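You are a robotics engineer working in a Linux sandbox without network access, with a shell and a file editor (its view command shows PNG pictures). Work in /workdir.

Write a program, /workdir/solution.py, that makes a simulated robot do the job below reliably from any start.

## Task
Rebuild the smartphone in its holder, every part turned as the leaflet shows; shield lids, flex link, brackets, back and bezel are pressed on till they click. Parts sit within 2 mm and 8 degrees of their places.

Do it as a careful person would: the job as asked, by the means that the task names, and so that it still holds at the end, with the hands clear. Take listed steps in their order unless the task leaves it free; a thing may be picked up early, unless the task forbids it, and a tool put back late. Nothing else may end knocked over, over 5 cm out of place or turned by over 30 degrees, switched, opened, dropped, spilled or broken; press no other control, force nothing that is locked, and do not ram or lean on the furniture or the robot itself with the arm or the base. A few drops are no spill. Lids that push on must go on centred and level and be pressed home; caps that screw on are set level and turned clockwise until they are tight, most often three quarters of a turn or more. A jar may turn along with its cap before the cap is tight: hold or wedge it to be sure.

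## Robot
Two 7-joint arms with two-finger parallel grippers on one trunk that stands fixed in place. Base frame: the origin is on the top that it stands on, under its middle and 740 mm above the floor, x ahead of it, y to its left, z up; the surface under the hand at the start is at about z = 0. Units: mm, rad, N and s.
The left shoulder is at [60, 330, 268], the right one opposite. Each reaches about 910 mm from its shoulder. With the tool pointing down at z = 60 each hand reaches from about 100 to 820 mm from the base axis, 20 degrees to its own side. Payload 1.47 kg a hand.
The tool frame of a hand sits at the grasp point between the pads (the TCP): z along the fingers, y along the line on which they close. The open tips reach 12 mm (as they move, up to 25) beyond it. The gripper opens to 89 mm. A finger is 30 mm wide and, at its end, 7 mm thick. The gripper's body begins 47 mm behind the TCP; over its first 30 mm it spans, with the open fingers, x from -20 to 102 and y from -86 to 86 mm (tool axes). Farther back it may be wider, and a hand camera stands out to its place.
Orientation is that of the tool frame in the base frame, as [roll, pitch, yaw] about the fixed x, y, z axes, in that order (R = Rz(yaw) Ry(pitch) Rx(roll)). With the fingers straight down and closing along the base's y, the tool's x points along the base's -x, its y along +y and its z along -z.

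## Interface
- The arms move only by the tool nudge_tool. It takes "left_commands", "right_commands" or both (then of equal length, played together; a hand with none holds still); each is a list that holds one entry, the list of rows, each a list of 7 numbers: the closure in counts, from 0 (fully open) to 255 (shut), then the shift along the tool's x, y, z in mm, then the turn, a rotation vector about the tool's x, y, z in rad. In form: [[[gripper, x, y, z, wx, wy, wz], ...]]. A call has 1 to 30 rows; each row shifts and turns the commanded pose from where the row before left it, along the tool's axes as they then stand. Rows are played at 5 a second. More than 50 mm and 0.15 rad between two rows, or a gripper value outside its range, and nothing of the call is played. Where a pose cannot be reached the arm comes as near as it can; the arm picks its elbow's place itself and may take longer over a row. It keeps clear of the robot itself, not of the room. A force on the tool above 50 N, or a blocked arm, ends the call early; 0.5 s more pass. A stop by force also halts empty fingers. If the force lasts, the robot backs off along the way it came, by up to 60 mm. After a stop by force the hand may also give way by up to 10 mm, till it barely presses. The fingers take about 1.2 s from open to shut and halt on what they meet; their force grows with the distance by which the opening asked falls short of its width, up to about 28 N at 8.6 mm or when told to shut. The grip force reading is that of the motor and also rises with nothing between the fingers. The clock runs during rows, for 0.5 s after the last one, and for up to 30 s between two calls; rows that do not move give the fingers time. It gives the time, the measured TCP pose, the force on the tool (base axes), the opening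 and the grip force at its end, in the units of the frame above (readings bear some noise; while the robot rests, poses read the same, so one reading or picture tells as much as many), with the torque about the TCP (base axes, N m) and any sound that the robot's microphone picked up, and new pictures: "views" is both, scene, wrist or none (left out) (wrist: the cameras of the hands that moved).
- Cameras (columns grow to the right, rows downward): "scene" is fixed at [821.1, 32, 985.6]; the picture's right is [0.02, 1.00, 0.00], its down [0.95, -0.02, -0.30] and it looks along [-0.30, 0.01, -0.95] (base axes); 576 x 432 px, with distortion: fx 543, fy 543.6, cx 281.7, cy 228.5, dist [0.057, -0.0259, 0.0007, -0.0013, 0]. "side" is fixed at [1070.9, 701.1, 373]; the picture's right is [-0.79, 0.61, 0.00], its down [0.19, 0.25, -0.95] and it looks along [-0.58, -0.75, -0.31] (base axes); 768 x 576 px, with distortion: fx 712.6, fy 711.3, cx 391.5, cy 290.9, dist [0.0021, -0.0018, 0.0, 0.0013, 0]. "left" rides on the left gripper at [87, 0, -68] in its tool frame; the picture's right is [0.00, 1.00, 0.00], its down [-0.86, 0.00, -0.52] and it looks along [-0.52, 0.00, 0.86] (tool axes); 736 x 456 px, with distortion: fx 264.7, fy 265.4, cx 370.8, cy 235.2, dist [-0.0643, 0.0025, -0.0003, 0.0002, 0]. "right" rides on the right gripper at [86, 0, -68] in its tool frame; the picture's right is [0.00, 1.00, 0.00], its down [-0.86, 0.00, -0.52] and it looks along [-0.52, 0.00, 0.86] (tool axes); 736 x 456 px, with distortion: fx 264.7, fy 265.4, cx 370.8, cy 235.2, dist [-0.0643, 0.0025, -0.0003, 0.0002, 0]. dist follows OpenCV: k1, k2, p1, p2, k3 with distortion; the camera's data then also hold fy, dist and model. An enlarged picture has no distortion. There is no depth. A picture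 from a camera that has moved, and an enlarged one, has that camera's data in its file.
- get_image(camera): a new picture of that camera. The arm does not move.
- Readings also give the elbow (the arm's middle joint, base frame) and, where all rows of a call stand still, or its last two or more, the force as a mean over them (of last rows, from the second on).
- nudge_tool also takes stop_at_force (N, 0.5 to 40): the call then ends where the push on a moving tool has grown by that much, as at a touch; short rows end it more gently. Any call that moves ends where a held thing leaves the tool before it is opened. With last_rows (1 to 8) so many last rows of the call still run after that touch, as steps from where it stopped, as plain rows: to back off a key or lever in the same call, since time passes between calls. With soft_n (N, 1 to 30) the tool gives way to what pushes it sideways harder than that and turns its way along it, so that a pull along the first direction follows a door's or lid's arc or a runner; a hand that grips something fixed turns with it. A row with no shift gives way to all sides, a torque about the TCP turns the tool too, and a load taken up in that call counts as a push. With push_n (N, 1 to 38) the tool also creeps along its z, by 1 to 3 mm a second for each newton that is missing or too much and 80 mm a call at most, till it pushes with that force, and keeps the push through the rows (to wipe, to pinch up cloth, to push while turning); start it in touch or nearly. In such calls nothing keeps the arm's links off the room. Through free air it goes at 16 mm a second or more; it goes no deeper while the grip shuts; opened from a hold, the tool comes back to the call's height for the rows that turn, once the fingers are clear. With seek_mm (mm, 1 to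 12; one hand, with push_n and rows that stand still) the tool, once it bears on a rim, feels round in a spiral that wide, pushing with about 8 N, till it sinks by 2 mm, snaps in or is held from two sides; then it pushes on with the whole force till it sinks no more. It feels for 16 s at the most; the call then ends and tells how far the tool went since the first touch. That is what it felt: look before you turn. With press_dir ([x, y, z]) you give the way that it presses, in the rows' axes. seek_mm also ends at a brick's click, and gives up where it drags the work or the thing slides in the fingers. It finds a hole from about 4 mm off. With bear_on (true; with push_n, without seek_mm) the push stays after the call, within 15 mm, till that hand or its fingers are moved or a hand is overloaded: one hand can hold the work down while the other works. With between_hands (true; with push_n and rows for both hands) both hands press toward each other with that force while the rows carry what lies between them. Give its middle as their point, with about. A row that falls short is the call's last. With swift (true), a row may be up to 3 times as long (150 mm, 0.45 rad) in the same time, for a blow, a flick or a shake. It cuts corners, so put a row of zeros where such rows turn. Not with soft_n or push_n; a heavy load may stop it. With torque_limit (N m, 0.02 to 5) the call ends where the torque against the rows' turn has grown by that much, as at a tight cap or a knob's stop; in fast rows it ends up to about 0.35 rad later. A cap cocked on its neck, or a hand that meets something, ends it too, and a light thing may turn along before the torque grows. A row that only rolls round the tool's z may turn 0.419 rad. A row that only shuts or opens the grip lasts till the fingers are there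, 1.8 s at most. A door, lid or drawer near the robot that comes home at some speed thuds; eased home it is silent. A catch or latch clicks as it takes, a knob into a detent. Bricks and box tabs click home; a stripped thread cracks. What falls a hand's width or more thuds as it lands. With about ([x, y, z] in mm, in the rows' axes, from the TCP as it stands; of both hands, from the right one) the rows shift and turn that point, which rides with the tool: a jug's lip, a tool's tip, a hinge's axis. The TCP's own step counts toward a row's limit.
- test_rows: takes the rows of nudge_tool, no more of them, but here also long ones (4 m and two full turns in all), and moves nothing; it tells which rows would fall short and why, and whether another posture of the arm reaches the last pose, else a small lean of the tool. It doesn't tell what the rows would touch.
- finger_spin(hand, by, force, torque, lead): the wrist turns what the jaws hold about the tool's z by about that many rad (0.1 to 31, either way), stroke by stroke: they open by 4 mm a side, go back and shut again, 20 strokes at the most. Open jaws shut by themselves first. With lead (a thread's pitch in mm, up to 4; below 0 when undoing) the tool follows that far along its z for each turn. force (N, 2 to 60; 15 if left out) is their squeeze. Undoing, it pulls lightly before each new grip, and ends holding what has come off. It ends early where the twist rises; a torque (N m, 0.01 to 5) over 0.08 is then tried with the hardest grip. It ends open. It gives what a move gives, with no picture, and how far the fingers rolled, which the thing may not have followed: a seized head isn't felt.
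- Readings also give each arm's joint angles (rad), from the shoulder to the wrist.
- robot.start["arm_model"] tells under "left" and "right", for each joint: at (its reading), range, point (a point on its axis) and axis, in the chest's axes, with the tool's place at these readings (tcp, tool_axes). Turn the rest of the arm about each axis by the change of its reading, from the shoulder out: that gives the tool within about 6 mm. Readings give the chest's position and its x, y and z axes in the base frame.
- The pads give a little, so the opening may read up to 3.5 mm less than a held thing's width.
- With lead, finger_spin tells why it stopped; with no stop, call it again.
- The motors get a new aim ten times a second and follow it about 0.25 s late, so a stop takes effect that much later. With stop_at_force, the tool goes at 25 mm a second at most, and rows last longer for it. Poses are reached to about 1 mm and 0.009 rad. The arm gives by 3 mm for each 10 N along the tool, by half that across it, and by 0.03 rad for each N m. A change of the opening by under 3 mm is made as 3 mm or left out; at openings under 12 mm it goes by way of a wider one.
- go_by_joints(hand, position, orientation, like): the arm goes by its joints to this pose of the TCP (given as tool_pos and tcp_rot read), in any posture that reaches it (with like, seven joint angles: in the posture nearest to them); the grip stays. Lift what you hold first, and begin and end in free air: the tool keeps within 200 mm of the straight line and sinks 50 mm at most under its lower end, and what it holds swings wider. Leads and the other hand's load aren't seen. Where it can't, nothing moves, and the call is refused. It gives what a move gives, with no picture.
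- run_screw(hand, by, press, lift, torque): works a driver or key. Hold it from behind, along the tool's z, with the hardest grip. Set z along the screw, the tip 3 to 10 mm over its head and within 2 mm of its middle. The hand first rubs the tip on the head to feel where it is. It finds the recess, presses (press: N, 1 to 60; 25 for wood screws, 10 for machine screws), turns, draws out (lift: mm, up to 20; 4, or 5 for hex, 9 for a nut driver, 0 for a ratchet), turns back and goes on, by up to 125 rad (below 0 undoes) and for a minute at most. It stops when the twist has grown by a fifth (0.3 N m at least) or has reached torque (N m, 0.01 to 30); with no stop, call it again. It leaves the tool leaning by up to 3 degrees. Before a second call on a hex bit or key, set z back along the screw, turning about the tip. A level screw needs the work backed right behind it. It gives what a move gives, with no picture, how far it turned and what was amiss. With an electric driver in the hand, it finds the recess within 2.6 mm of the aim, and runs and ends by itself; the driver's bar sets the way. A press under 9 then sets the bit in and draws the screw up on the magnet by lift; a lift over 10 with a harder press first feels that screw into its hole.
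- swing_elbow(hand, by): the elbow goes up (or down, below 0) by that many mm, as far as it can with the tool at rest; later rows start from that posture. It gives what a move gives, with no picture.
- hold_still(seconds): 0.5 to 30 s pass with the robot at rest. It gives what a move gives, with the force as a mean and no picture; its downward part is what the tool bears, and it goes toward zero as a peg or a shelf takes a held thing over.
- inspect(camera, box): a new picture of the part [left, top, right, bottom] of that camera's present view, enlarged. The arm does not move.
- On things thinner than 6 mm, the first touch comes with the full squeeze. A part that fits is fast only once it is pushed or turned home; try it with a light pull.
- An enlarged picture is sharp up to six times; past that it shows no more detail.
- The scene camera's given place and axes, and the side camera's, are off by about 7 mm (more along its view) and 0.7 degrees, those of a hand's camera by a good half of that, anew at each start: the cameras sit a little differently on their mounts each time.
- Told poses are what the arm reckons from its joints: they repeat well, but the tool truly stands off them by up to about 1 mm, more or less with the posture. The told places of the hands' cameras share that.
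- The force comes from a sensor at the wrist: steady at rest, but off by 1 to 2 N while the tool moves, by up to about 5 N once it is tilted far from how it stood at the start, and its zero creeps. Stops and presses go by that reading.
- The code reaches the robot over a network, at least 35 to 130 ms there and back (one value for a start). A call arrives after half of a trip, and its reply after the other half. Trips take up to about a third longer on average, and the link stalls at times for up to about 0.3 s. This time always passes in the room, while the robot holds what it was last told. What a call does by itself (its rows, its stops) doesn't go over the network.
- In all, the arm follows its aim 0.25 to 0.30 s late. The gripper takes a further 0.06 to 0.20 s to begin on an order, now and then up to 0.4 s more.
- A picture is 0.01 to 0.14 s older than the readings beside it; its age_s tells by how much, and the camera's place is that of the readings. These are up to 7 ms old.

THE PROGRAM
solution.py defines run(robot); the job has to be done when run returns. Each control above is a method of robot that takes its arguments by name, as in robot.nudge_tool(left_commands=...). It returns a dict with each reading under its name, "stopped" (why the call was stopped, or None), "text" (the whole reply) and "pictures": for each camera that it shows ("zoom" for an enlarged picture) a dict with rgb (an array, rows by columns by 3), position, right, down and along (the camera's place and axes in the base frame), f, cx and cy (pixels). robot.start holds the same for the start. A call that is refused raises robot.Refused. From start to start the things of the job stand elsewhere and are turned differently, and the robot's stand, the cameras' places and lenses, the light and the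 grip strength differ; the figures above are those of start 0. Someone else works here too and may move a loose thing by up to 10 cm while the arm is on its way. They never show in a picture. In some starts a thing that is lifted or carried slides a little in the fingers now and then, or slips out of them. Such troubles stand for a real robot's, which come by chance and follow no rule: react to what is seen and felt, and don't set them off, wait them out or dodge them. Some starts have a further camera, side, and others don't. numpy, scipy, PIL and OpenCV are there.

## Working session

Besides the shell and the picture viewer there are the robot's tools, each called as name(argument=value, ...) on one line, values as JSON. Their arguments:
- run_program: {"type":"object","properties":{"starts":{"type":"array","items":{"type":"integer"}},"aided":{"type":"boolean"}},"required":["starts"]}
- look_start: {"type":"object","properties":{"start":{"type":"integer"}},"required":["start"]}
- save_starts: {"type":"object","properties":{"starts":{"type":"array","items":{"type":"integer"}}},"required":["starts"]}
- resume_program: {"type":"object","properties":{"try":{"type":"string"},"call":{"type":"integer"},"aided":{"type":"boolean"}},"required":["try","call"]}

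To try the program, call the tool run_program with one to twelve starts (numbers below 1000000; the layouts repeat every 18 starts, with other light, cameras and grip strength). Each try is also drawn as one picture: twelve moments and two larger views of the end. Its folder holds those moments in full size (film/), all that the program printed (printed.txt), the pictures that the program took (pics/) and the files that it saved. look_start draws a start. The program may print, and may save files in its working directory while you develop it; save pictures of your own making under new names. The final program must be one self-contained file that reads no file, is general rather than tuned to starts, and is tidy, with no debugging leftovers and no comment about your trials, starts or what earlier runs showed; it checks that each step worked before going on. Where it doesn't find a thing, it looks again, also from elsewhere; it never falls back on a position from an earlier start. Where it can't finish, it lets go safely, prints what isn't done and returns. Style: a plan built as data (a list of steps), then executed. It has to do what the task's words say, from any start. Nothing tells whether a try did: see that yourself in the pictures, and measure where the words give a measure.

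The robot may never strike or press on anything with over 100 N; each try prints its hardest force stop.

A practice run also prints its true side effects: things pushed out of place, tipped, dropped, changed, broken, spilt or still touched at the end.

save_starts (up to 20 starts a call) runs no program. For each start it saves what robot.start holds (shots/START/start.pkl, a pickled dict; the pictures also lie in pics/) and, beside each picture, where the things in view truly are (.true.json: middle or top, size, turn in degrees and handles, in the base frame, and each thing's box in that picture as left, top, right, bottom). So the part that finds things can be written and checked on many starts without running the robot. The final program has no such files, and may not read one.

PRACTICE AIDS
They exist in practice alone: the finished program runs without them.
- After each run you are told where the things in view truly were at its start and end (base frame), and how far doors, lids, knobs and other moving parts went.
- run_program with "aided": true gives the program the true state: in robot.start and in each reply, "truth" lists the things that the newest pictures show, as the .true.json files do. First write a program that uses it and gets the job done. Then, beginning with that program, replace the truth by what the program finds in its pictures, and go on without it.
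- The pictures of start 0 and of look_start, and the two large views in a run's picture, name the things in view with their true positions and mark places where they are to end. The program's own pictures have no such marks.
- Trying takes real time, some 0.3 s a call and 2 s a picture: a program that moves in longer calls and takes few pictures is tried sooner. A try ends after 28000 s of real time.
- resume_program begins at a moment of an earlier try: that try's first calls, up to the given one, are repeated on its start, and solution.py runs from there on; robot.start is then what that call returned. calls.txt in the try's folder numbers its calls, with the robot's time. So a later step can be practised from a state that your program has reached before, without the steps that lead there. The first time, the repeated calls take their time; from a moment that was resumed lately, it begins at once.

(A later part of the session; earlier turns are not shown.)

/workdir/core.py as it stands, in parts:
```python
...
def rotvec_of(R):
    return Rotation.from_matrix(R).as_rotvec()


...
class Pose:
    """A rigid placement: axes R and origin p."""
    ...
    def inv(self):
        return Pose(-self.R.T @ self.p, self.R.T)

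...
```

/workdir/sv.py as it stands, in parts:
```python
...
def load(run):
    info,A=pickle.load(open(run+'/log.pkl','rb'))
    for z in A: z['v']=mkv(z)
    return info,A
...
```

```bash
cd /workdir && cat src/g_bench.py src/h_stock.py
```

```text
# ---------------------------------------------------------------- the bench: arms, leaflet and holder

STATIONS = (110, -110, 330, -330, 550, -550)
OTHER_STATIONS = (10, 220, -220, 440, -440)
NEAR, FAR, STRIP = 270, 730, 110


class Bench:
    """Knows where the holder stands and what is in it. One arm works at a time, and the other is parked."""

    def __init__(self, robot):
        self.arms = [Arm(robot, side) for side in ("left", "right")]
        self.arm, self.parked = self.arms[0], set()
        self.frames, self.seated = {}, []

    @property
    def frame(self):
        """The frame's pose, as the working arm has it."""
        return self.frames[self.arm]

    @property
    def mat(self):
        return self.frame.p[2] - FRAME_HEIGHT

    @property
    def riders(self):
        return [(part.shape, Pose(part.seat)) for part in self.seated]

    @property
    def other(self):
        return next(arm for arm in self.arms if arm is not self.arm)

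    @property
    def tippy(self):
        return [part.shape.bounds(Pose(part.seat)) for part in self.seated if part.tippy]

    def built(self, frame=Pose(), without=None):
        return FRAME.blocks(frame) + [b for part in self.seated if part is not without
                                      for b in part.shape.blocks(frame @ Pose(part.seat))]

    def on_holder(self, place, margin=0):
        return np.all(np.abs(self.frame.inv(place)[:2]) < FRAME.size[:2] / 2 + margin)

    def use(self, arm):
        for other in self.arms:
            if other is not arm:
                self.park(other)
        self.parked.discard(arm)
        self.arm = arm
        return arm

    def arm_for(self, y):
        """The working arm if that line of the table suits it, else the other."""
        return self.use(self.arm if y * self.arm.sign > -60 else self.other)

    def park(self, arm):
        if arm not in self.parked:
            arm.travel(upright(360, 480 * arm.sign, 360, np.pi + 0.4 * arm.sign))
            self.parked.add(arm)

    def overview(self, y, reach):
        """A picture of the strip of table across y, from high above."""
        arm = self.arm
        arm.set_opening(FULL_WIDTH)
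        arm.face(np.array([(NEAR + FAR) / 2, y, 0]), np.pi + arm.sign * np.pi / 2 * np.array(SIGNS), 300, 0, -0.33)
        return arm.look([(x, y + s * reach, 0) for x in (NEAR, FAR) for s in SIGNS], 0)

    def find_leaflet(self):
        """Learn where the leaflet stands, which the arms have to keep clear of."""
        arm = self.arm
        for x, y, z in ((330, 130, 450), (380, 220, 480), (380, 150, 400)):
            arm.travel(upright(x, y, z, np.pi, 0.25))
            view = arm.look([(250, side, height) for side in (-400, 600) for height in (0, 300)])
            sheet, score = find_sheet(view)
            log('leaflet', fmt(sheet), round(score, 2)); keep('leaf', view, P=sheet)  # DEV
            if score > 0.5:
                for each in self.arms:
                    each.leaflet = block(sheet, (-210, -155, -8), (210, 148.5, 0))
                return
        raise Setback("the leaflet was not found")

    def find_holder(self):
        arm = self.use(self.arm)
        for y in arm.sign * np.array([80, -120, 280, 0]):
            plan = Plan(self.overview(y, 200), ((NEAR + FAR) / 2, y, FRAME_HEIGHT + 4), (280, 240), 1.6)
            guess = plan.search(HOLDER, [flat(*plan.middle, yaw) for yaw in spread(2 * np.pi, 0.04)], 1)[0][1]
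            arm.face(guess.p, arm.outward(guess.p) + np.array([0, -1, 1]), 230, 0.1)
            view = arm.look_at(FRAME, guess, 25)
            frame, score = max((find_frame_near(view, guess.moved(0, yaw * Z), self.riders) for yaw in (0, np.pi)),
                               key=lambda item: item[1])
            log('holder', fmt(guess), fmt(frame), round(score, 2)); keep('holder', view, F=frame)  # DEV
            if score > 0.65:
                self.frames = self.frames or dict.fromkeys(self.arms, flat(*guess.p, frame.yaw))
                return self.note_frame(frame)
        raise Setback("the holder was not found")

    def note_frame(self, seen):
        """The holder is loose: follow its slide over the mat."""
        slide = flat(*seen.p[:2], 0, seen.yaw) @ flat(*self.frame.p[:2], 0, self.frame.yaw).inv
        self.frames = {arm: slide @ frame for arm, frame in self.frames.items()}

    def sight_frame(self, view, blocks=()):
        """The frame's exact pose in a close view, or None where the holder has gone."""
        def fitted(start):
            return fit([view], FRAME, start, (1, 1, 0.06, 0.001, 0.001, 0.003), (9, 5, 2.5, 1.5), blocks, self.riders)

        frame, score = fitted(self.frame)
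        if score < 0.7:
            starts = (self.frame @ flat(x, y, 0) for x in (-1.5, 0, 1.5) for y in (-1.5, 0, 1.5))
            frame, score = max(map(fitted, starts), key=lambda item: item[1])
        if apart(frame.p, self.frame.p) > 0.8:
            frame, score = fitted(Pose((*frame.p[:2], self.frame.p[2]), frame.R))
        log('   frame', frame.p - self.frame.p, round(np.degrees(wrap(frame.yaw - self.frame.yaw)), 2), round(score, 2))  # DEV
        if score < 0.5:
            keep('noframe', view, F=frame)  # DEV
            return None
        self.note_frame(frame)
        return frame

    def tied(self, view, blocks=()):
        """The view in the frame's axes, or None where the holder has gone."""
        frame = self.sight_frame(view, blocks)
        return frame and view.relative_to(frame)

    def examine(self, part=None):
        """Views of a part's seat, or of the whole frame, from aslant and from straight above (frame axes)."""
        arm = self.use(self.arm)
        shape, seat = (part or BACK).shape, Pose((part or BACK).seat)
        arm.set_opening(FULL_WIDTH)
        for _ in range(2):
            place, views = self.frame @ seat, []
            yaws = heading(arm.aim) + np.array([0, 1, -1, 2]) * np.pi / 2 if part else place.yaw + np.array([0, np.pi])
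            for slant in (0.55, 0):
                arm.face(place(shape.middle), yaws, 140 + shape.radius / 3, slant)
                views.append(self.tied(arm.look_at(shape, place, 35 - shape.radius / 4), shape.blocks(place) if part else ()))
                if views[-1]: keep('after' if part else 'review', views[-1], part=(part or BACK).name, P=seat)  # DEV
            if all(views):
                return views
            self.find_holder()
        raise Setback("the holder keeps moving")

    def sight_seat(self, views, part):
        """How far a part is from its seat, as the views have it; infinite where it does not show there."""
        blocks, found = self.built(without=part), []
        for shift in (0 * Z, *(2 * sign * axis + Z for axis in (X, Y) for sign in SIGNS)):
            seen, score = fit(views, part.shape, Pose(part.seat + shift), (1, 1, 1, 0.1, 0.1, 0.1), (9, 5, 3, 2, 1.5), blocks)
            found.append((score * colour_score(views, part.shape, seen, blocks) ** 0.7 - 0.08 * shift.any(), seen))
        score, seen = max(found, key=lambda item: item[0])
        log('  seat', part.name, fmt(Pose(part.seat).inv @ seen), round(part.offset(seen), 2), round(score, 2))  # DEV
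        return part.offset(seen) if score > 0.35 else np.inf

    def displaced(self):
        """The parts that lie loose and uncovered in the frame and have left their seats."""
        views = self.examine()
        loose = [part for part in self.seated if not part.clicks and views[-1].sees(
            part.corners() + part.seat + part.shape.size[2] * Z, self.built(without=part)).mean() > 0.6]
        return [part for part in loose if self.sight_seat(views, part) > 1.15]

    def calibrate(self, side):
        """Learn where a hand's camera sits by looking at the frame from all round, and where its tips end."""
        arm = self.use(next(arm for arm in self.arms if arm.side == side))
        stations = [(-2.4, 0.3, 0.55, 170), (-1.9, 0, 0.7, 135), (-1.3, -0.35, -0.1, 150), (-0.6, 0, 0.25, 230),
                    (0.1, 0, 0.7, 130), (0.7, 0.3, 0.55, 190), (1.3, -0.35, -0.1, 150), (2.2, 0, 0.7, 135)]
        arm.set_opening(FULL_WIDTH)
        edges = []
        for wrist, pitch, slant, distance in stations:
            tools = (arm.viewpoint(self.frame.p, arm.outward(self.frame.p) + wrist, distance, s, pitch)
                     for s in (slant, slant - 0.3, slant + 0.3))
            tool = next((tool for tool in tools if arm.strain(tool) < 2.5), None)
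            if tool:
                arm.travel(tool)
                view = arm.look_at(FRAME, self.frame)
                seen, score = find_frame_near(view, self.frame)
                log('  cal view', seen.p - self.frame.p, round(score, 2))  # DEV
                if score > 0.7 and apart(seen.p, self.frame.p) < 18:
                    edges.append(find_edges(view, FRAME, seen, 1.5))
        if len(edges) < 5:
            self.find_holder()
            raise Setback(f"the {side} camera saw too little of the frame")
        self.frames[arm] = solve_camera(arm, self.frame, edges)
        log('cal', fmt(self.frame), arm.camera.p, arm.zoom, len(edges))  # DEV

    def gauge_tips(self):
        """Touch the frame, to learn where the finger tips are in the camera's pictures."""
        arm = self.arm
        arm.set_opening(0)
        arm.travel(min((self.frame @ upright(14, -14, tip_length(0) + 4, k * np.pi / 2) for k in (1, 3)), key=arm.strain))
        touched = arm.feel(7, stride=1)
        frame = self.sight_frame(arm.look_at(FRAME, self.frame))
        tips = arm.pose((0, 0, tip_length(0)))
        arm.set_opening(10)
        arm.rise(20)
        if not (touched and frame):
            self.find_holder()
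            raise Setback("the finger tips missed the frame")
        arm.tip_error = frame.inv(tips)[2]
        log('tip error', arm.tip_error)  # DEV


# ---------------------------------------------------------------- the loose parts

LIKELY, SURE = 0.3, 0.5


def odd_leans(part):
    return (0.2,) if part.large else (0.3, 0.65, np.pi / 2, np.pi)


class Stock:
    """Finds the loose parts: a survey from high above gives leads, and a close look settles each of them."""

    def __init__(self, bench):
        self.bench = bench
        self.leads, self.spots, self.bare, self.stands = [], [], [], {}

    @property
    def wanted(self):
        return [part for part in PARTS if part not in self.bench.seated]

    def blocks(self, without):
        return [b for part, lead in sort_out(self.leads).items() if part is not without and lead.score > SURE
                for b in part.shape.blocks(lead.pose)]

    def expect(self, part, pose):
        """The part has been taken from where it lay and should now be about there."""
        self.leads = [lead for lead in self.leads if lead.part is not part] + [Sighting(part, pose, 0.9)]

    def clear(self, sighting):
        """Forget what was seen where the sighting is."""
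        self.leads = [lead for lead in self.leads if not lead.rivals(sighting)]
        self.spots = [(place, view) for place, view in self.spots if not sighting.covers(place)]

    def survey(self, y):
        """Note the large parts, the small things and the bare places in the strip of table across y."""
        bench = self.bench
        arm = bench.use(bench.arms[int(y < 0)])
        view = bench.overview(y, STRIP + 30)
        middle, half = np.array([(NEAR + FAR) / 2, y, bench.mat]), np.array([(FAR - NEAR) / 2, STRIP + 5])
        self.leads = [lead for lead in self.leads if abs(lead.middle[1] - y) > STRIP - 10]
        self.spots, self.bare = ([item for item in items if abs(item[0][1] - y) > STRIP] for items in (self.spots, self.bare))
        for part in self.wanted:
            if part.large:
                self.leads += recognise([view], part, middle + (STAND_HEIGHT + part.shape.middle[2]) * Z, half - (20, 0))
        plan = Plan(view, middle + 4 * Z, half + 25, 1.0)
        self.bare += [(place, room) for place, room in plan.bare(12) if abs(place[1] - y) <= STRIP]
        large = [lead for lead in sort_out(self.leads).values() if lead.part.large and lead.score > 0.65]
        places = [place for place in plan.spots() if np.all(np.abs(place - middle)[:2] < half)
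                  and not bench.on_holder(place) and not any(lead.covers(place) for lead in large)
                  and (arm.leaflet.pose.inv(place)[2] > 0 or arm.leaflet.distance(place) > 100)]
        places.sort(key=lambda place: place[1])
        keep('over', view, y=y, spots=np.array(places), bare=self.bare)  # DEV
        while places:
            group = places[:1]
            for place in sorted(places[1:], key=lambda other: apart(other, group[0])):
                if np.all(np.ptp([*group, place], axis=0)[:2] < (135, 70)):
                    group.append(place)
            places = [place for place in places if not any(place is member for member in group)]
            zoom = arm.look(group, 22)
            keep('zoom', zoom, y=y, spots=np.array(group))  # DEV
            self.spots += [(place, zoom) for place in group]
            self.leads += [lead for place in group for part in self.wanted if not part.large
                           for lead in self.guess(part, place, zoom, (0,))]
        self.leads = [lead for lead in self.leads if lead.score > LIKELY]
        log('survey', y, len(self.spots), [(l.part.name[:9], l.middle[:2].round(), round(l.score, 2)) for l in sort_out(self.leads).values() if abs(l.middle[1] - y) < 115])  # DEV

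    def guess(self, part, place, view, leans):
        """Leads for a part at a spot, on the mat or, if it is of the kind that comes on one, on a stand."""
        height = self.bench.mat + STAND_HEIGHT * (part.clicks or part.turns == 1) + part.shape.middle[2]
        return recognise([view], part, np.array([*place[:2], height]), max(12, part.shape.radius), leans)

    def survey_holder(self, part):
        """Look for a part that has come to lie on the holder."""
        bench, frame = self.bench, self.bench.frame
        arm = bench.use(bench.arm)
        arm.set_opening(FULL_WIDTH)
        arm.face(frame.p, arm.outward(frame.p) + np.array([0, -1, 1]), 200, 0)
        view = arm.look_at(FRAME, frame, 20)
        keep('onholder', view)  # DEV
        for height in (-11, 4):
            for leans in ((0,), odd_leans(part)):
                self.leads += recognise([view], part, frame.p + height * Z, 110, leans, tries=4)

    def seek(self, part):
        """The part's sighting from near by and the views behind it; looks ever farther afield."""
        last = max((lead for lead in self.leads if lead.part is part), key=lambda lead: lead.score, default=None)
        y = last.middle[1] if last else self.bench.frame.p[1]
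        lines = [line for stations in (STATIONS, OTHER_STATIONS) for line in sorted(stations, key=lambda s: abs(s - y))]
        searches = [partial(self.survey, line) for line in (np.clip(y, -550, 550), *lines)]
        searches.insert(0 if last and self.bench.on_holder(last.middle, 10) else 1, partial(self.survey_holder, part))
        tried = []
        found = self.follow(part, SURE, 1 if last and last.score > 0.65 else 3)
        if not (found or last and last.score > 0.65):
            found = self.follow_odd(part, tried)
        for search in searches:
            if not found:
                search()
                found = self.follow(part, SURE) or self.follow_odd(part, tried)
        if not found:
            raise Setback("it was not found")
        return found

    def follow_odd(self, part, tried):
        """Try the spots that nothing else explains for the part lying askew."""
        known = [lead for lead in sort_out(self.leads).values() if lead.score > 0.65]
        for place, view in self.spots:
            if not any(place is other for other in tried) and not any(lead.covers(place) for lead in known):
                tried.append(place)
                self.leads += self.guess(part, place, view, odd_leans(part))
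        return self.follow(part, LIKELY)

    def follow(self, part, least, count=3):
        """Look closely at the part's best leads."""
        def promise(lead):
            rival = max((other.score for other in self.leads if other.part is not part and other.rivals(lead)), default=0)
            return lead.score - max(0, rival - lead.score)

        for _ in range(count):
            lead = max((lead for lead in self.leads if lead.part is part), key=promise, default=None)
            if not lead or promise(lead) < least:
                return None
            found = self.close_up(lead)
            if found:
                return found

    def close_up(self, lead):
        """Settle what lies at a lead; gives the sighting and the views if it is the lead's part."""
        bench, part, place = self.bench, lead.part, lead.middle
        arm = bench.arm_for(place[1])
        arm.set_opening(min(FULL_WIDTH, 30 + part.shape.radius))
        rivals = {part} | {other.part for other in self.leads if other.rivals(lead) and other.score > 0.4}
        seated = [Sighting(each, bench.frame @ Pose(each.seat), 1) for each in bench.seated]
        blocks = bench.built(bench.frame) if bench.on_holder(place, 30) else []
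        yaws = arm.outward(place) + np.array([0, 0.8, -0.8, 1.6, -1.6, 2.4, -2.4])
        views, found = [], []
        for spin, slant, leans in ((0, 0, None), (0, 0.55, (0,)), (1.2, 0.55, (0, *odd_leans(part)))):
            arm.face(place, yaws, 140 + 40 * slant + part.shape.radius, slant)
            views.append(arm.look([place], part.shape.radius + 25))
            keep('close', views[-1], part=part.name, P=lead.pose)  # DEV
            if leans:
                found = [sighting for each in rivals for lean in leans
                         for sighting in recognise(views, each, place, 14, (lean,), blocks)
                         if not any(np.linalg.norm(sighting.middle - s.middle) < 3 for s in seated)]
                face_up = {s.part for s in found if s.pose.tilt < 1 and s.score > SURE}
                found = sort_out(Sighting(s.part, s.pose, s.score - 0.08 * (s.pose.tilt > 0.03)) for s in found
                                 if s.pose.tilt < 2.4 or s.part not in face_up)
                log('  close', part.name, place, [(s.part.name[:9], s.middle, round(np.degrees(s.pose.tilt)), round(s.score, 2)) for s in found.values()])  # DEV
                if part in found and found[part].score > 0.72:
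                    break
            now = arm.outward(place) + wrap(heading(arm.aim) - arm.outward(place))
            yaws = now + (np.array([1.2, -1.2, 0.7, -0.7]) if leans else np.array([0, 0.8, -0.8, 1.6, -1.6]))
        self.leads = [other for other in self.leads if other.part is not part or not other.rivals(lead)]
        for sighting in found.values():
            if sighting.score > SURE:
                self.clear(sighting)
                self.leads.append(Sighting(sighting.part, sighting.pose, sighting.score + 0.3))
        return (found[part], views) if part in found and found[part].score > SURE else None

    def bare_places(self, part, near):
        """Places where the part can be set down, the best first."""
        others = self.blocks(part) + FRAME.blocks(self.bench.frame)
        need = part.shape.radius + 28
        rated = [(max(0, need - min(room, *(b.distance(place) for b in others))) / 4 + apart(place, near) / 150, place)
                 for place, room in self.bare]
        return sorted(rated, key=lambda item: item[0])
```

```bash
cd /workdir && cat src/e_sight.py && cat x_base.py lg.sh build.sh && cat tmp/x_exp.py
```

```text
# ---------------------------------------------------------------- finding things in pictures

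def edge_field(image, floor):
    """The direction of the edges at each pixel, as the doubled angle's cosine and sine; faint ones count for less."""
    gx, gy = (cv2.Sobel(image, cv2.CV_32F, *d, scale=1 / 8) for d in ((1, 0), (0, 1)))
    tensor = cv2.GaussianBlur(np.dstack([np.sum(gy * gy - gx * gx, 2), -np.sum(2 * gx * gy, 2)]), (0, 0), 0.6)
    return tensor / (np.linalg.norm(tensor, axis=2, keepdims=True) + floor)


def doubled(direction):
    angle = 2 * np.arctan2(direction[..., 1], direction[..., 0])
    return np.stack([np.cos(angle), np.sin(angle)], -1)


class Plan:
    """A piece of a view, redrawn as seen from above on the level of its middle."""

    def __init__(self, view, middle, half, pitch):
        self.view, self.middle, self.pitch = view, np.array(middle, float), pitch
        self.count = (np.broadcast_to(half, 2) / pitch).astype(int)
        x, y = np.meshgrid(*((np.arange(-2 * n, 2 * n + 2) - 0.5) * pitch / 2 for n in self.count))
        pixels = view.project(self.middle + np.dstack([x, y, 0 * x]))
        image = cv2.resize(np.sqrt(view.sample(pixels) + 10), None, fx=0.5, fy=0.5, interpolation=cv2.INTER_AREA)
        self.image = cv2.GaussianBlur(image, (0, 0), 0.6)
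        self.seen = view.inside(pixels[::2, ::2]) & ~view.hidden(pixels[::2, ::2])
        self.field = edge_field(self.image, 0.06) * self.seen[..., None]

    def place(self, cell):
        return self.middle + np.array([*(cell - self.count) * self.pitch, 0])

    def match(self, shape, pose):
        """How well the edges of the shape, turned and raised as in pose, suit each place of the plan."""
        pose = pose.moved((self.middle - pose(shape.middle)) * (1, 1, 0))
        eye = self.view.pose.p
        index, points, _ = shape.contour(pose.inv(eye))
        ends = [pose(points + t * shape.along[index]) for t in (0, 0.1)]
        a, b = (eye + (e - eye) * (self.middle[2] - eye[2]) / (e[:, 2:] - eye[2]) for e in ends)
        cells = np.round((a - self.middle)[:, :2] / self.pitch).astype(int)
        half = np.abs(cells).max(0)
        kernel = np.zeros((2 * half[1] + 1, 2 * half[0] + 1, 2), np.float32)
        np.add.at(kernel, tuple((cells + half).T[::-1]), doubled(b - a) / len(a))
        padded = cv2.copyMakeBorder(self.field, half[1], half[1], half[0], half[0], cv2.BORDER_CONSTANT)
        return cv2.matchTemplate(padded, kernel, cv2.TM_CCORR), pose

    def search(self, shape, poses, keep=2):
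        """The best matches among the poses, each shifted anywhere in the plan, as (score, pose)."""
        found = []
        for pose in poses:
            scores, pose = self.match(shape, pose)
            for _ in range(keep):
                _, score, _, cell = cv2.minMaxLoc(scores)
                found.append((score, pose.moved(self.place(cell) - self.middle)))
                cv2.circle(scores, cell, 5, -1, -1)
        return sorted(found, key=lambda item: -item[0])

    def shows(self, colour):
        return np.sum(likeness(colour, self.image[self.seen] ** 2 - 10) > 0.5) > 10

    def spots(self):
        """Places where edges of several directions lie close together, as round a small thing."""
        field = edge_field(self.image, 0.4) * self.seen[..., None]
        mass = cv2.GaussianBlur(np.linalg.norm(field, axis=2), (0, 0), 6.5)
        mass -= np.linalg.norm(cv2.GaussianBlur(field, (0, 0), 6.5), axis=2)
        peaks = (mass > 0.1) & (mass == cv2.dilate(mass, np.ones((9, 9))))
        return [self.place(cell[::-1]) for cell in np.argwhere(peaks)]

    def bare(self, step):
        """Places on the bare mat, each with its distance from the nearest edge of anything."""
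        mat = likeness("white", self.image.reshape(-1, 3) ** 2 - 10).reshape(self.seen.shape) > 0.4
        plain = mat & self.seen & (np.linalg.norm(edge_field(self.image, 0.4), axis=2) < 0.15)
        room = cv2.distanceTransform(np.pad(plain, 1).astype(np.uint8), cv2.DIST_L2, 5)[1:-1, 1:-1] * self.pitch
        cells = step * np.argwhere(room[::step, ::step] > 18)
        return [(self.place(cell[::-1]), room[tuple(cell)]) for cell in cells]

    def clutter(self, own):
        """A map (0 or 1) of the things with sharp edges, other than the block own; shadows are too soft to count."""
        eye, corners = self.view.pose.p, own.corners()
        shadow = eye + (corners - eye) * (self.middle[2] - eye[2]) / (corners[:, 2:] - eye[2])
        outline = cv2.convexHull(np.round((shadow - self.middle)[:, :2] / self.pitch + self.count).astype(np.int32))
        fine, coarse = (cv2.GaussianBlur(self.image.mean(2), (0, 0), mm / self.pitch) for mm in (0.4, 1))
        edges = ((np.abs(fine - coarse) > 0.16) & self.seen).astype(np.uint8)
        cv2.fillConvexPoly(edges, outline, 0)
        cv2.polylines(edges, [outline], True, 0, int(6 / self.pitch))
        edges = cv2.morphologyEx(edges, cv2.MORPH_OPEN, np.ones((2, 2)))
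        return cv2.morphologyEx(edges, cv2.MORPH_CLOSE, np.ones((int(7 / self.pitch) + 1,) * 2))

    def sample(self, chart, points):
        cells = np.round((points - self.middle)[:, :2] / self.pitch + self.count).astype(int)
        return chart[tuple(np.clip(cells, 0, 2 * self.count).T[::-1])]


@dataclass(eq=False)
class Sighting:
    """Where a part seems to lie, and how well (0 to 1) the pictures bear that out."""
    part: Part
    pose: Pose
    score: float

    @property
    def middle(self):
        return self.pose(self.part.shape.middle)

    def covers(self, place):
        return self.part.shape.bounds(self.pose).distance((*place[:2], self.middle[2])) < 2

    def rivals(self, other):
        return apart(self.middle, other.middle) < 7 or self.covers(other.middle) or other.covers(self.middle)


def sort_out(sightings):
    """The best sighting of each part, with no two of them in one place."""
    chosen = {}
    for sighting in sorted(sightings, key=lambda s: -s.score):
        if sighting.part not in chosen and not any(map(sighting.rivals, chosen.values())):
            chosen[sighting.part] = sighting
    return chosen


def attitudes(part, step, leans):
    """The turns in which a part may lie, tipped by each of the leans."""
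    axes = {1: (X, Y, -X, -Y), 2: (X, Y), 4: (X,)}[part.turns]
    for lean in leans:
        level = lean in (0, np.pi)
        for axis in axes[:1] if level else axes:
            for yaw in spread(2 * np.pi / (part.turns if level else 1), step):
                yield turn(yaw * Z) @ turn(lean * axis)


def best_depth(views, shape, pose, blocks):
    """Slide a pose along the first view's line of sight to where the other views see it too."""
    sight = views[0].pose.p - pose(shape.middle)
    poses = [pose.moved(sight * rise / sight[2]) for rise in np.arange(-14, 14.1, 0.7)]

    def support(view, q):
        index, points, _ = shape.contour(pose.inv(view.pose.p))
        a, b = (view.project(q(points + t * shape.along[index])) for t in (0, 0.1))
        field = cv2.remap(view.field, a[None].astype(np.float32), None, cv2.INTER_LINEAR)[0]
        return np.mean(np.sum(field * doubled(b - a), 1))

    return max(poses, key=lambda q: sum(support(view, q) for view in views[1:]))


def recognise(views, part, middle, half, leans=(0,), blocks=(), tries=2):
    """The best sightings of a part whose middle lies within half of the given one."""
    shape = part.shape
    pitch = float(np.clip(shape.radius / 28, 0.4, 2))
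    plan = Plan(views[0], middle + shape.size[2] / 2 * Z, np.add(half, shape.radius), pitch)
    if not all(plan.shows(piece.colour) for piece in shape.pieces[:1 if any(leans) else 3] if piece.colour):
        return []
    turns = attitudes(part, min(2.6 * pitch / shape.radius, 0.2), leans)
    matches = plan.search(shape, [Pose(middle - R @ shape.middle, R) for R in turns])
    matches = [(score * colour_score(views[:1], shape, pose), pose) for score, pose in matches[:15 * tries]]
    starts, found = [], []
    for score, pose in sorted(matches, key=lambda item: -item[0]):
        if score > 0.15 and len(starts) < tries and all(
                np.linalg.norm(pose.p - q.p) + shape.radius * np.linalg.norm(pose.R - q.R) > 8 * pitch for q in starts):
            starts.append(pose)
    for pose in starts:
        lean = 0.2 if any(leans) else 0.005
        pose = best_depth(views, shape, pose, blocks) if views[1:] else pose
        pose, score = fit(views, shape, pose, (3, 3, 3, lean, lean, 0.2), blocks=blocks)
        shown = max(view.sees(pose(shape.point), blocks, 0).mean() for view in views)
        found.append(Sighting(part, pose, score * min(1, shown / 0.55) * colour_score(views, shape, pose, blocks) ** 0.7))
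    return sorted(found, key=lambda sighting: -sighting.score)


def search_near(view, shape, pose, within, pitch=0.4):
    """The pose, shifted sideways by up to within to where the view shows the shape best."""
    level = pose(shape.middle) + shape.size[2] / 2 * Z
    return Plan(view, level, shape.radius + within, pitch).search(shape, [pose], 1)[0]


def find_sheet(view):
    """The leaflet, which leans back between the robot and the mat."""
    shifts = np.array([(x, y, 0) for x in range(220, 400, 6) for y in range(-360, 361, 6)])
    found = []
    for yaw in np.arange(-0.3, 0.31, 0.025):
        pose = flat(0, 0, 0, yaw) @ SHEET_LEAN
        a, b = (view.project(pose(SHEET.point + t * SHEET.along) + shifts[:, None]) for t in (0, 1))
        field = cv2.remap(view.field, a.astype(np.float32), None, cv2.INTER_LINEAR)
        scores = np.sum(field * doubled(b - a), 2).mean(1)
        found.append((scores.max(), pose.moved(shifts[scores.argmax()])))
    return fit([view], SHEET, max(found, key=lambda item: item[0])[1], (10, 10, 3, 0.01, 0.01, 0.05))


def find_frame_near(view, guess, riders=()):
    """The frame's pose as one view has it, whose camera may be a centimetre off its told place."""
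    found = [Plan(view, guess.p + dz * Z, 130, 1.0).search(HOLDER, [guess.moved(dz * Z)], 1)[0]
             for dz in range(-12, 13, 3)]
    tries = sorted(found, key=lambda item: -item[0])[:3]
    return max((fit([view], FRAME, pose, (5, 5, 5, 0.02, 0.02, 0.05), (8, 5, 3, 2, 1.5), riders=riders)
                for _, pose in tries), key=lambda item: item[1])


def solve_camera(arm, frame, edges):
    """Set where the hand's camera truly sits from views of the frame's edges; gives the frame's pose."""
    def misses(x):
        for e in edges:
            e.view.correct(arm.camera @ Pose(x[6:9], turn(x[9:12])), 1 + x[12])
        return np.concatenate([e.misses(frame.moved(x[:3] + own, x[3:6]))
                               for e, own in zip(edges, x[13:].reshape(-1, 3))])

    x = np.zeros(13 + 3 * len(edges))
    for scale in (5, 2, 0.5, 0.3):
        x = solve(misses, x, np.concatenate([e.weight * e.trust for e in edges]),
                  lambda y: np.r_[y[6:9] / 10, y[12] / 0.003, y[13:] / 0.1], scale)
    arm.camera, arm.zoom = arm.camera @ Pose(x[6:9], turn(x[9:12])), 1 + x[12]
    return frame.moved(x[:3], x[3:6])


import pickle,time,sys,re
np.set_printoptions(precision=2,suppress=True,linewidth=200)
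def fmt(p): return f'{p.p} {np.degrees(rotvec_of(p.R)).round(1)}'
LOG=[]
OUT=[]
def say(*a,**k):
    if not OUT: OUT.append(open('log.txt','w'))
    print(*a,**k,file=OUT[0],flush=True)
BACKS=[]
def log(*a):
    if 'SETBACK' in str(a[0]) or a[0]=='DROP': BACKS.append((SNAPS[-1]['part'][:8] if SNAPS else '')+':'+str(a[1])[-22:])
    say(*[re.sub(r'array\(|np.float64\(','(',str(x)) for x in a])
def keep(tag,v,**k):
    LOG.append(dict(tag=tag,rgb=cv2.imencode('.jpg',np.clip(v.rgb,0,255).astype(np.uint8),[1,95])[1],pose=(v.pose.p,v.pose.R),f=v.f,centre=v.centre,tool=(v.tool.p,v.tool.R),blocks=[(b.pose.p,b.pose.R,b.half) for b in v.blocks],**{n:(x.p,x.R) if isinstance(x,Pose) else x for n,x in k.items()}))
    if tag not in('zoom',): say(f'[{len(LOG)-1}]',end='')
SEEN=set()
def odd(r):
    for l in r['text'].split('\n'):
        if not re.match(r'(t:|left_|right_|chest|truth|(left|right) joints allow)',l) and 'changed by as much as was asked' not in l:
            k=re.sub(r'[-\d.]+','#',l)
            if k not in SEEN or re.search('heard|leant|left the tool|stopped|short',l): SEEN.add(k); say('      TEXT',r.get('t'),l[:300])
SNAPS=[]
def pp(p): return (p.p.tolist(),p.R.tolist())
def snap(f):
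    b,s=f.bench,f.stock; t=max(a.reply.get('t',0) for a in b.arms)
    SNAPS.append(dict(t=t,part=f.part.name,arm=b.arm.side,arms=[(pp(a.camera),float(a.zoom),float(a.tip_error),pp(b.frames[a])) for a in b.arms],leaf=(pp(b.arm.leaflet.pose),b.arm.leaflet.half.tolist()),
      seated=[p.name for p in b.seated],leads=[(l.part.name,pp(l.pose),float(l.score)) for l in s.leads],stands={p.name:pp(q) for p,q in s.stands.items()},bare=[(p.tolist(),float(r)) for p,r in s.bare]))
    return t
real_run=run
def run(robot):
    t0=time.time(); c0=time.process_time()
    try: real_run(robot)
    finally: pickle.dump(LOG,open('log.pkl','wb')); pickle.dump(SNAPS,open('snaps.pkl','wb')); print('real',round(time.time()-t0),'cpu',round(time.process_time()-c0),len(BACKS),'setbacks',*BACKS[:6],sep=' | ')
# lg.sh RUN PATTERN N [skip]: filtered log from the first line matching PATTERN
grep -v "steer " runs/$1/log.txt | sed -E 's/   frame \[[^]]*\] [-0-9.]+ [0-9.]+$//' | grep -v '^\s*\(\[[0-9]*\]\)*\s*$' | awk "/$2/{f=1} f" | sed -E 's/stopped \((left|right) hand\): the held thing left the tool.*/LEFT-TOOL/; s/ +/ /g' | tail -n +${4:-1} | head -$3 | cut -c1-${W:-190}
cd /workdir; cat src/[a-y]_*.py > core.py; cat core.py $1 > solution.py
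def real_run(robot):
    rng=np.random.default_rng(1); D=[]
    bench=Bench(robot); bench.find_leaflet()
    for arm,(x,y,yaw) in zip(bench.arms,((540,60,np.pi+.5),(450,-40,np.pi/2+.8))):
        bench.use(arm); arm.set_opening(15)
        arm.travel(upright(x,y,100,yaw)); base=arm.aim
        def rec(mode): D.append((arm.side,mode,pp(arm.aim),pp(arm.pose),arm.read('force').tolist()))
        def target(): return base.moved((*rng.integers(-1,2,2),0),np.r_[rng.integers(-2,3,2),rng.integers(-1,2)]*ANGLE_STEP)
        for _ in range(24): arm.play([target()],still=2); rec('direct')
        for _ in range(12): arm.play([target()],still=6); rec('long')
        for _ in range(24): t=target(); arm.play([t.moved(4*Z),t.moved(4*Z),t],still=2); rec('lift4')
        for _ in range(16):
            t=target(); arm.play([t.moved(6*Z),t.moved(6*Z),t.moved(4*Z),t.moved(2*Z),t.moved(1*Z),t],still=2); rec('slow')
            if _<6:
                for k in range(4): arm.rise(-1); rec(f'down{k}')
    pickle.dump(D,open('exp.pkl','wb'))
```

```bash
cd /workdir && cat > tmp/an_exp.py <<'E'
import pickle,numpy as np
from core import *
np.set_printoptions(precision=2,suppress=True,linewidth=200)
D=pickle.load(open('runs/038_start43/exp.pkl','rb'))
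for side in('left','right'):
  for mode in('direct','long','lift4','slow','down0','down1','down2','down3'):
    E=[]
    for s,m,a,p,f in D:
        if s==side and m==mode:
            a,p=Pose(*a),Pose(*p)
            E.append(np.r_[p((0,0,25))-a((0,0,25)), p.p-a.p,np.degrees(rotvec_of(p.R@a.R.T))])
    E=np.array(E); print(side,mode,len(E),'mean',E.mean(0),'sd',E.std(0))
for s,m,a,p,f in D[:24]:
    a,p=Pose(*a),Pose(*p)
    b=Pose(*D[0][2])
    print(a.p-b.p,np.degrees(rotvec_of(a.R@b.R.T)),'|',p.p-a.p,np.degrees(rotvec_of(p.R@a.R.T)),p((0,0,25))-a((0,0,25)))
E
PYTHONPATH=. python tmp/an_exp.py
```

```text
Traceback (most recent call last):
  File "/workdir/tmp/an_exp.py", line 2, in <module>
    from core import *
  File "/workdir/core.py", line 7, in <module>
    import cv2
ModuleNotFoundError: No module named 'cv2'
```

```bash
cd /workdir && echo $PYTHONPATH; PYTHONPATH=.:$PYTHONPATH python tmp/an_exp.py
```

```text
left direct 24 mean [-0.    0.1   0.03  0.01  0.1   0.03 -0.    0.03  0.06] sd [0.17 0.43 0.17 0.17 0.43 0.17 0.14 0.13 0.1 ]
left long 12 mean [ 0.21  0.2  -0.    0.19  0.2  -0.   -0.   -0.04  0.05] sd [0.21 0.35 0.16 0.21 0.33 0.16 0.14 0.1  0.05]
left lift4 24 mean [ 0.26  0.29 -0.03  0.25  0.29 -0.03  0.   -0.01  0.03] sd [0.31 0.26 0.25 0.34 0.25 0.25 0.12 0.16 0.07]
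left slow 16 mean [ 0.36  0.68 -0.06  0.37  0.68 -0.06  0.01  0.01  0.  ] sd [0.33 0.22 0.31 0.31 0.22 0.31 0.14 0.14 0.1 ]
left down0 6 mean [ 0.25  0.6   0.12  0.25  0.62  0.12 -0.03 -0.01 -0.05] sd [0.29 0.28 0.18 0.25 0.29 0.18 0.08 0.11 0.02]
left down1 6 mean [ 0.26  0.65  0.15  0.27  0.67  0.15 -0.04  0.01 -0.05] sd [0.14 0.21 0.21 0.12 0.24 0.21 0.09 0.11 0.02]
left down2 6 mean [ 0.23  0.53  0.03  0.23  0.55  0.03 -0.04  0.01 -0.05] sd [0.31 0.28 0.15 0.27 0.3  0.15 0.09 0.11 0.02]
left down3 6 mean [ 0.23  0.63 -0.02  0.23  0.65 -0.02 -0.04  0.01 -0.05] sd [0.28 0.23 0.24 0.25 0.24 0.24 0.09 0.11 0.02]
right direct 24 mean [-0.03  0.07 -0.12 -0.04  0.05 -0.12  0.04 -0.03  0.05] sd [0.34 0.22 0.28 0.34 0.23 0.28 0.16 0.1  0.07]
right long 12 mean [ 0.06  0.11 -0.05  0.05  0.09 -0.05  0.04 -0.02 -0.03] sd [0.45 0.23 0.18 0.45 0.21 0.18 0.19 0.08 0.03]
right lift4 24 mean [-0.05  0.12  0.06 -0.07  0.14  0.06 -0.06 -0.05 -0.01] sd [0.23 0.25 0.24 0.24 0.27 0.24 0.11 0.13 0.18]
right slow 16 mean [ 0.15 -0.06  0.01  0.15 -0.03  0.01 -0.06 -0.    0.  ] sd [0.33 0.3  0.26 0.32 0.31 0.26 0.1  0.11 0.15]
right down0 6 mean [-0.09 -0.25 -0.08 -0.07 -0.22 -0.08 -0.08  0.04  0.08] sd [0.23 0.34 0.17 0.17 0.34 0.17 0.08 0.14 0.18]
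right down1 6 mean [-0.09 -0.14 -0.13 -0.07 -0.1  -0.13 -0.08  0.04  0.08] sd [0.27 0.37 0.16 0.21 0.37 0.16 0.08 0.14 0.18]
right down2 6 mean [-0.1  -0.2  -0.18 -0.08 -0.17 -0.18 -0.08  0.04  0.08] sd [0.21 0.39 0.16 0.16 0.39 0.16 0.08 0.14 0.18]
right down3 6 mean [-0.2  -0.25 -0.32 -0.18 -0.22 -0.32 -0.08  0.04  0.08] sd [0.19 0.38 0.19 0.13 0.38 0.2  0.08 0.14 0.18]
[0. 0. 0.] [0. 0. 0.] | [ 0.  -0.7 -0.1] [ 0.09 -0.22  0.15] [ 0.1  -0.66 -0.1 ]
[-1.  1.  0.] [ 0.49 -1.5  -0.01] | [ 0.3 -0.3 -0.1] [-0.09  0.21  0.22] [ 0.21 -0.34 -0.1 ]
[1. 0. 0.] [-1.    0.    0.01] | [-0.1  0.2  0.3] [ 0.01  0.1  -0.25] [-0.15  0.21  0.3 ]
[0. 0. 0.] [-0.51 -2.   -0.  ] | [-0.2 -0.2  0.4] [-0.21  0.11 -0.14] [-0.25 -0.29  0.4 ]
[1. 1. 0.] [ 0.5  -1.01  0.99] | [0.  0.7 0.2] [-0.27 -0.06  0.07] [0.03 0.58 0.2 ]
[-1.  0.  0.] [-0.01 -2.   -0.01] | [0.3 0.2 0.1] [0.27 0.24 0.05] [0.19 0.32 0.1 ]
[-1.  0.  0.] [ 0.5  -2.    0.49] | [0.3 0.1 0.1] [ 0.05 -0.13  0.06] [0.35 0.12 0.1 ]
[0. 1. 0.] [-1. -1.  0.] | [-0.1 -0.5  0.1] [-0.1   0.07  0.16] [-0.13 -0.54  0.1 ]
[-1.  1.  0.] [-1.5  -1.5   0.51] | [0.1 0.7 0.2] [0.03 0.17 0.17] [0.03 0.71 0.2 ]
[ 0. -1.  0.] [ 0.51 -0.51  0.99] | [-0.2  0.   0.1] [ 0.17 -0.18  0.13] [-0.12  0.07  0.1 ]
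[-1.  1.  0.] [-1. -1.  1.] | [ 0.1  0.8 -0.1] [-0.07  0.01  0.13] [ 0.1   0.77 -0.1 ]
[-1.  1.  0.] [-1.5  -1.5   1.01] | [ 0.   0.9 -0.1] [0.03 0.16 0.13] [-0.07  0.92 -0.1 ]
[0. 0. 0.] [-1.  -2.   0.5] | [ 0.1 -0.3 -0.1] [0.06 0.17 0.05] [ 0.02 -0.27 -0.1 ]
[0. 0. 0.] [-0.   -1.5   0.49] | [-0.1  0.2 -0.2] [ 0.17 -0.05  0.06] [-0.08  0.27 -0.2 ]
[1. 1. 0.] [-0.5 -2.   1. ] | [-0.4  0.  -0.2] [0.26 0.1  0.07] [-0.44  0.11 -0.2 ]
[0. 1. 0.] [-0.51 -1.5  -0.  ] | [ 0.3  0.  -0.2] [-0.14 -0.03  0.04] [ 0.31 -0.06 -0.2 ]
[0. 0. 0.] [0. 0. 0.] | [-0.1  0.   0.2] [ 0.14 -0.07  0.04] [-0.07  0.06  0.2 ]
[0. 1. 0.] [-1.  -1.5  1. ] | [-0.1  0.6  0.1] [-0.03  0.21  0.07] [-0.19  0.59  0.1 ]
[0. 0. 0.] [ 0. -1.  1.] | [ 0.1 -0.3  0.1] [ 0.01  0.09 -0.04] [ 0.06 -0.29  0.1 ]
[ 1. -1.  0.] [-1.5  -1.    1.01] | [-0.1  0.3 -0.1] [-0.08 -0.14 -0.04] [-0.04  0.27 -0.1 ]
[-1.  1.  0.] [ 0.01 -0.5   1.  ] | [ 0.   0.3 -0.1] [ 0.05 -0.    0.07] [-0.    0.32 -0.1 ]
[-1.  0.  0.] [ 0.49 -1.5  -0.01] | [ 0.  -0.1 -0.1] [-0.19  0.03  0.04] [-0.01 -0.18 -0.1 ]
[ 0. -1.  0.] [-0.99  0.    1.01] | [0.1 0.3 0.3] [-0.01 -0.04  0.02] [0.12 0.3  0.3 ]
[1. 1. 0.] [ 0.5  -1.5   0.49] | [ 0.  -0.6  0. ] [-0.18  0.03  0.06] [-0.01 -0.68 -0.  ]
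```

```bash
cd /workdir && cat > tmp/an_exp.py <<'E'
import pickle,numpy as np
from core import *
np.set_printoptions(precision=2,suppress=True,linewidth=220)
D=pickle.load(open('runs/038_start43/exp.pkl','rb'))
for lo,hi in((0,16),(60,76),(100,112)):
  for i in range(lo+1,hi):
    s,m,a,p,f=D[i]
    a,p=Pose(*a),Pose(*p); a0,p0=Pose(*D[i-1][2]),Pose(*D[i-1][3])
    print(m[:5],'cmd',a.p-a0.p,np.degrees(rotvec_of(a.R@a0.R.T)),'| base',p.p-p0.p,np.degrees(rotvec_of(p.R@p0.R.T)),'| tool',(p0.inv@p).p,np.degrees(rotvec_of((p0.inv@p).R)), p.p)
E
python tmp/an_exp.py
```

```text
direc cmd [-1.  1.  0.] [ 0.49 -1.5  -0.01] | base [-0.7  1.4  0. ] [ 0.31 -1.07  0.06] | tool [ 0.05 -1.56  0.02] [-0.23  1.09 -0.07] [539.3  60.7  99.9]
direc cmd [ 2. -1.  0.] [-1.49  1.51  0.01] | base [ 1.6 -0.5  0.4] [-1.4   1.4  -0.46] | tool [ 1.18  1.2  -0.4 ] [-0.57 -1.89  0.47] [540.9  60.2 100.3]
direc cmd [-1.  0.  0.] [ 0.49 -2.    0.  ] | base [-1.1 -0.4  0.1] [ 0.27 -2.    0.12] | tool [-1.16 -0.16 -0.08] [-0.7   1.89 -0.11] [539.8  59.8 100.4]
direc cmd [1. 1. 0.] [1.   1.   1.01] | base [ 1.2  1.9 -0.2] [0.93 0.83 1.21] | tool [ 1.95 -1.12  0.21] [ 1.23 -0.29 -1.2 ] [541.   61.7 100.2]
direc cmd [-2. -1.  0.] [-0.5  -0.99 -1.01] | base [-1.7 -1.5 -0.1] [ 0.05 -0.69 -1.03] | tool [-2.22  0.48  0.08] [-0.3   0.64  1.03] [539.3  60.2 100.1]
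direc cmd [0. 0. 0.] [ 0.5 -0.   0.5] | base [ 0.  -0.1  0. ] [ 0.27 -0.38  0.52] | tool [-0.05  0.09 -0.  ] [ 0.07  0.46 -0.52] [539.3  60.1 100.1]
direc cmd [1. 1. 0.] [-1.5  1.  -0.5] | base [0.6 0.4 0. ] [-1.64  1.2  -0.41] | tool [ 0.72 -0.06  0.02] [-0.87 -1.83  0.4 ] [539.9  60.5 100.1]
direc cmd [-1.  0.  0.] [-0.5 -0.5  0.5] | base [-0.8  1.2  0.1] [-0.37 -0.4   0.52] | tool [-0.14 -1.43 -0.11] [-0.52  0.18 -0.51] [539.1  61.7 100.2]
direc cmd [ 1. -2.  0.] [2.  1.  0.5] | base [ 0.7 -2.7 -0.1] [2.14 0.66 0.46] | tool [-0.69  2.7   0.15] [ 2.19  0.46 -0.46] [539.8  59.  100.1]
direc cmd [-1.  2.  0.] [-1.5  -0.51  0.  ] | base [-0.7  2.8 -0.2] [-1.74 -0.32  0.  ] | tool [ 0.76 -2.78  0.26] [-1.67 -0.57  0.  ] [539.1  61.8  99.9]
direc cmd [0. 0. 0.] [-0.5 -0.5  0. ] | base [-0.1  0.1  0. ] [-0.39 -0.35  0.  ] | tool [-0.04 -0.14 -0.  ] [-0.52  0.11  0.  ] [539.   61.9  99.9]
direc cmd [ 1. -1.  0.] [ 0.5  -0.5  -0.49] | base [ 1.1 -2.2  0. ] [ 0.53 -0.49 -0.57] | tool [-0.12  2.46  0.04] [0.23 0.68 0.58] [540.1  59.7  99.9]
direc cmd [0. 0. 0.] [1.   0.5  0.01] | base [-0.2  0.5 -0.1] [1.1  0.28 0.01] | tool [ 0.06 -0.54  0.09] [1.1  0.29 0.  ] [539.9  60.2  99.8]
direc cmd [1. 1. 0.] [-0.5 -0.5  0.5] | base [0.7 0.8 0. ] [-0.4  -0.36  0.51] | tool [ 1.   -0.37  0.02] [-0.52  0.11 -0.52] [540.6  61.   99.8]
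direc cmd [-1.  0.  0.] [ 0.01  0.5  -1.  ] | base [-0.3  0.   0. ] [-0.4   0.37 -1.03] | tool [-0.26 -0.15 -0.  ] [-0.18 -0.52  1.03] [540.3  61.   99.8]
down0 cmd [ 0.  0. -1.] [0. 0. 0.] | base [ 0.1 -0.1 -1. ] [0. 0. 0.] | tool [0.04 0.13 1.  ] [0. 0. 0.] [539.6  61.8  99. ]
down1 cmd [ 0.  0. -1.] [0. 0. 0.] | base [-0.2  0.1 -1.1] [0. 0. 0.] | tool [-0.13 -0.19  1.1 ] [0. 0. 0.] [539.4  61.9  97.9]
down2 cmd [ 0.  0. -1.] [0. 0. 0.] | base [ 0.1 -0.1 -1.1] [0. 0. 0.] | tool [0.04 0.13 1.1 ] [0. 0. 0.] [539.5  61.8  96.8]
down3 cmd [ 0.  0. -1.] [0. 0. 0.] | base [ 0.1 -0.1 -1.2] [0. 0. 0.] | tool [0.04 0.13 1.2 ] [0. 0. 0.] [539.6  61.7  95.6]
slow cmd [ 0. -1.  4.] [ 1.  1. -1.] | base [-0.6 -1.4  4.8] [ 1.17  1.23 -0.98] | tool [-1.21  0.95 -4.8 ] [ 1.62 -0.51  0.98] [539.   60.3 100.4]
down0 cmd [ 0.  0. -1.] [0. 0. 0.] | base [-0.1  0.1 -1.1] [0. 0. 0.] | tool [-0.03 -0.11  1.1 ] [0. 0. 0.] [538.9  60.4  99.3]
down1 cmd [ 0.  0. -1.] [0. 0. 0.] | base [ 0.2  0.3 -1.1] [0. 0. 0.] | tool [ 0.33 -0.14  1.1 ] [0. 0. 0.] [539.1  60.7  98.2]
down2 cmd [ 0.  0. -1.] [0. 0. 0.] | base [-0.1 -0.4 -1.2] [0. 0. 0.] | tool [-0.27  0.34  1.19] [0. 0. 0.] [539.   60.3  97. ]
down3 cmd [ 0.  0. -1.] [0. 0. 0.] | base [-0.1  0.2 -0.9] [0. 0. 0.] | tool [ 0.01 -0.2   0.91] [0. 0. 0.] [538.9  60.5  96.1]
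slow cmd [2. 1. 4.] [-0.5  -2.01  0.99] | base [2.2 0.7 4.4] [-0.49 -2.23  0.96] | tool [ 2.23  0.31 -4.43] [-1.49  1.71 -0.99] [541.1  61.2 100.5]
down0 cmd [ 0.  0. -1.] [0. 0. 0.] | base [ 0.2 -0.1 -1.4] [0. 0. 0.] | tool [0.1  0.18 1.4 ] [0. 0. 0.] [541.3  61.1  99.1]
down1 cmd [ 0.  0. -1.] [0. 0. 0.] | base [-0.2  0.2 -0.7] [0. 0. 0.] | tool [-0.09 -0.27  0.7 ] [0. 0. 0.] [541.1  61.3  98.4]
down2 cmd [ 0.  0. -1.] [0. 0. 0.] | base [-0.1 -0.2 -1.2] [0. 0. 0.] | tool [-0.21  0.12  1.2 ] [0. 0. 0.] [541.   61.1  97.2]
down3 cmd [ 0.  0. -1.] [0. 0. 0.] | base [ 0.   0.2 -0.9] [0. 0. 0.] | tool [ 0.08 -0.18  0.9 ] [0. 0. 0.] [541.   61.3  96.3]
slow cmd [-1.  0.  4.] [-1.   -0.   -0.01] | base [-0.6  0.7  2.9] [-1.05  0.   -0.02] | tool [-0.12 -0.9  -2.9 ] [-0.92 -0.52 -0.  ] [540.4  62.   99.2]
direc cmd [1. 0. 0.] [-0.  -1.  -0.5] | base [ 1.1 -0.2  0.6] [ 0.38 -1.02 -0.52] | tool [ 0.92 -0.62 -0.61] [0.99 0.46 0.51] [450.  -38.9 100.2]
direc cmd [-1. -1.  0.] [-0.5 -0.   1. ] | base [-1.1 -0.9  0. ] [-0.77  0.03  0.97] | tool [-0.15  1.41 -0.02] [-0.57  0.51 -0.98] [448.9 -39.8 100.2]
direc cmd [1. 1. 0.] [-1. -0. -1.] | base [0.8 0.8 0. ] [-0.74 -0.   -0.98] | tool [ 0.03 -1.13  0.01] [-0.54  0.52  0.97] [449.7 -39.  100.2]
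direc cmd [-1. -1.  0.] [-0.    0.01  1.  ] | base [-0.7 -0.9 -0.1] [-0.   -0.    0.97] | tool [0.13 1.13 0.11] [ 0.02  0.   -0.97] [449.  -39.9 100.1]
direc cmd [2. 0. 0.] [1.5  0.01 0.01] | base [ 1.6 -0.5 -0.1] [ 1.43 -0.1   0.07] | tool [ 1.5  -0.74  0.12] [ 1.1  -0.92 -0.05] [450.6 -40.4 100. ]
direc cmd [-2.  1.  0.] [-1.5  1.  -1. ] | base [-1.6  1.3  0.1] [-1.65  1.2  -0.98] | tool [-2.06  0.16 -0.1 ] [-2.02  0.28  0.97] [449.  -39.1 100.1]
direc cmd [ 0. -1.  0.] [ 1.5  -0.01 -0.01] | base [ 0.1 -1.1 -0.3] [ 1.39 -0.16  0.05] | tool [0.84 0.71 0.32] [ 1.1  -0.86 -0.07] [449.1 -40.2  99.8]
direc cmd [ 1. -1.  0.] [0.5 0.5 0.5] | base [ 0.5 -0.5 -0.3] [0.55 0.58 0.46] | tool [0.71 0.01 0.29] [-0.02 -0.8  -0.46] [449.6 -40.7  99.5]
direc cmd [0. 1. 0.] [-0.5  -2.   -0.01] | base [-0.1  1.1  0.9] [-0.41 -1.76  0.1 ] | tool [-0.86 -0.72 -0.88] [ 0.93  1.55 -0.13] [449.5 -39.6 100.4]
direc cmd [1. 0. 0.] [-0.5 -0.   0.5] | base [ 0.8 -0.6 -1. ] [-0.36 -0.37  0.4 ] | tool [ 0.99 -0.11  1.  ] [ 0.    0.51 -0.41] [450.3 -40.2  99.4]
direc cmd [-2.  0.  0.] [ 0.5  1.  -0.5] | base [-1.5 -0.1  0.1] [ 0.42  1.02 -0.4 ] | tool [-1.02  1.1  -0.13] [-0.4  -1.03  0.41] [448.8 -40.3  99.5]
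```

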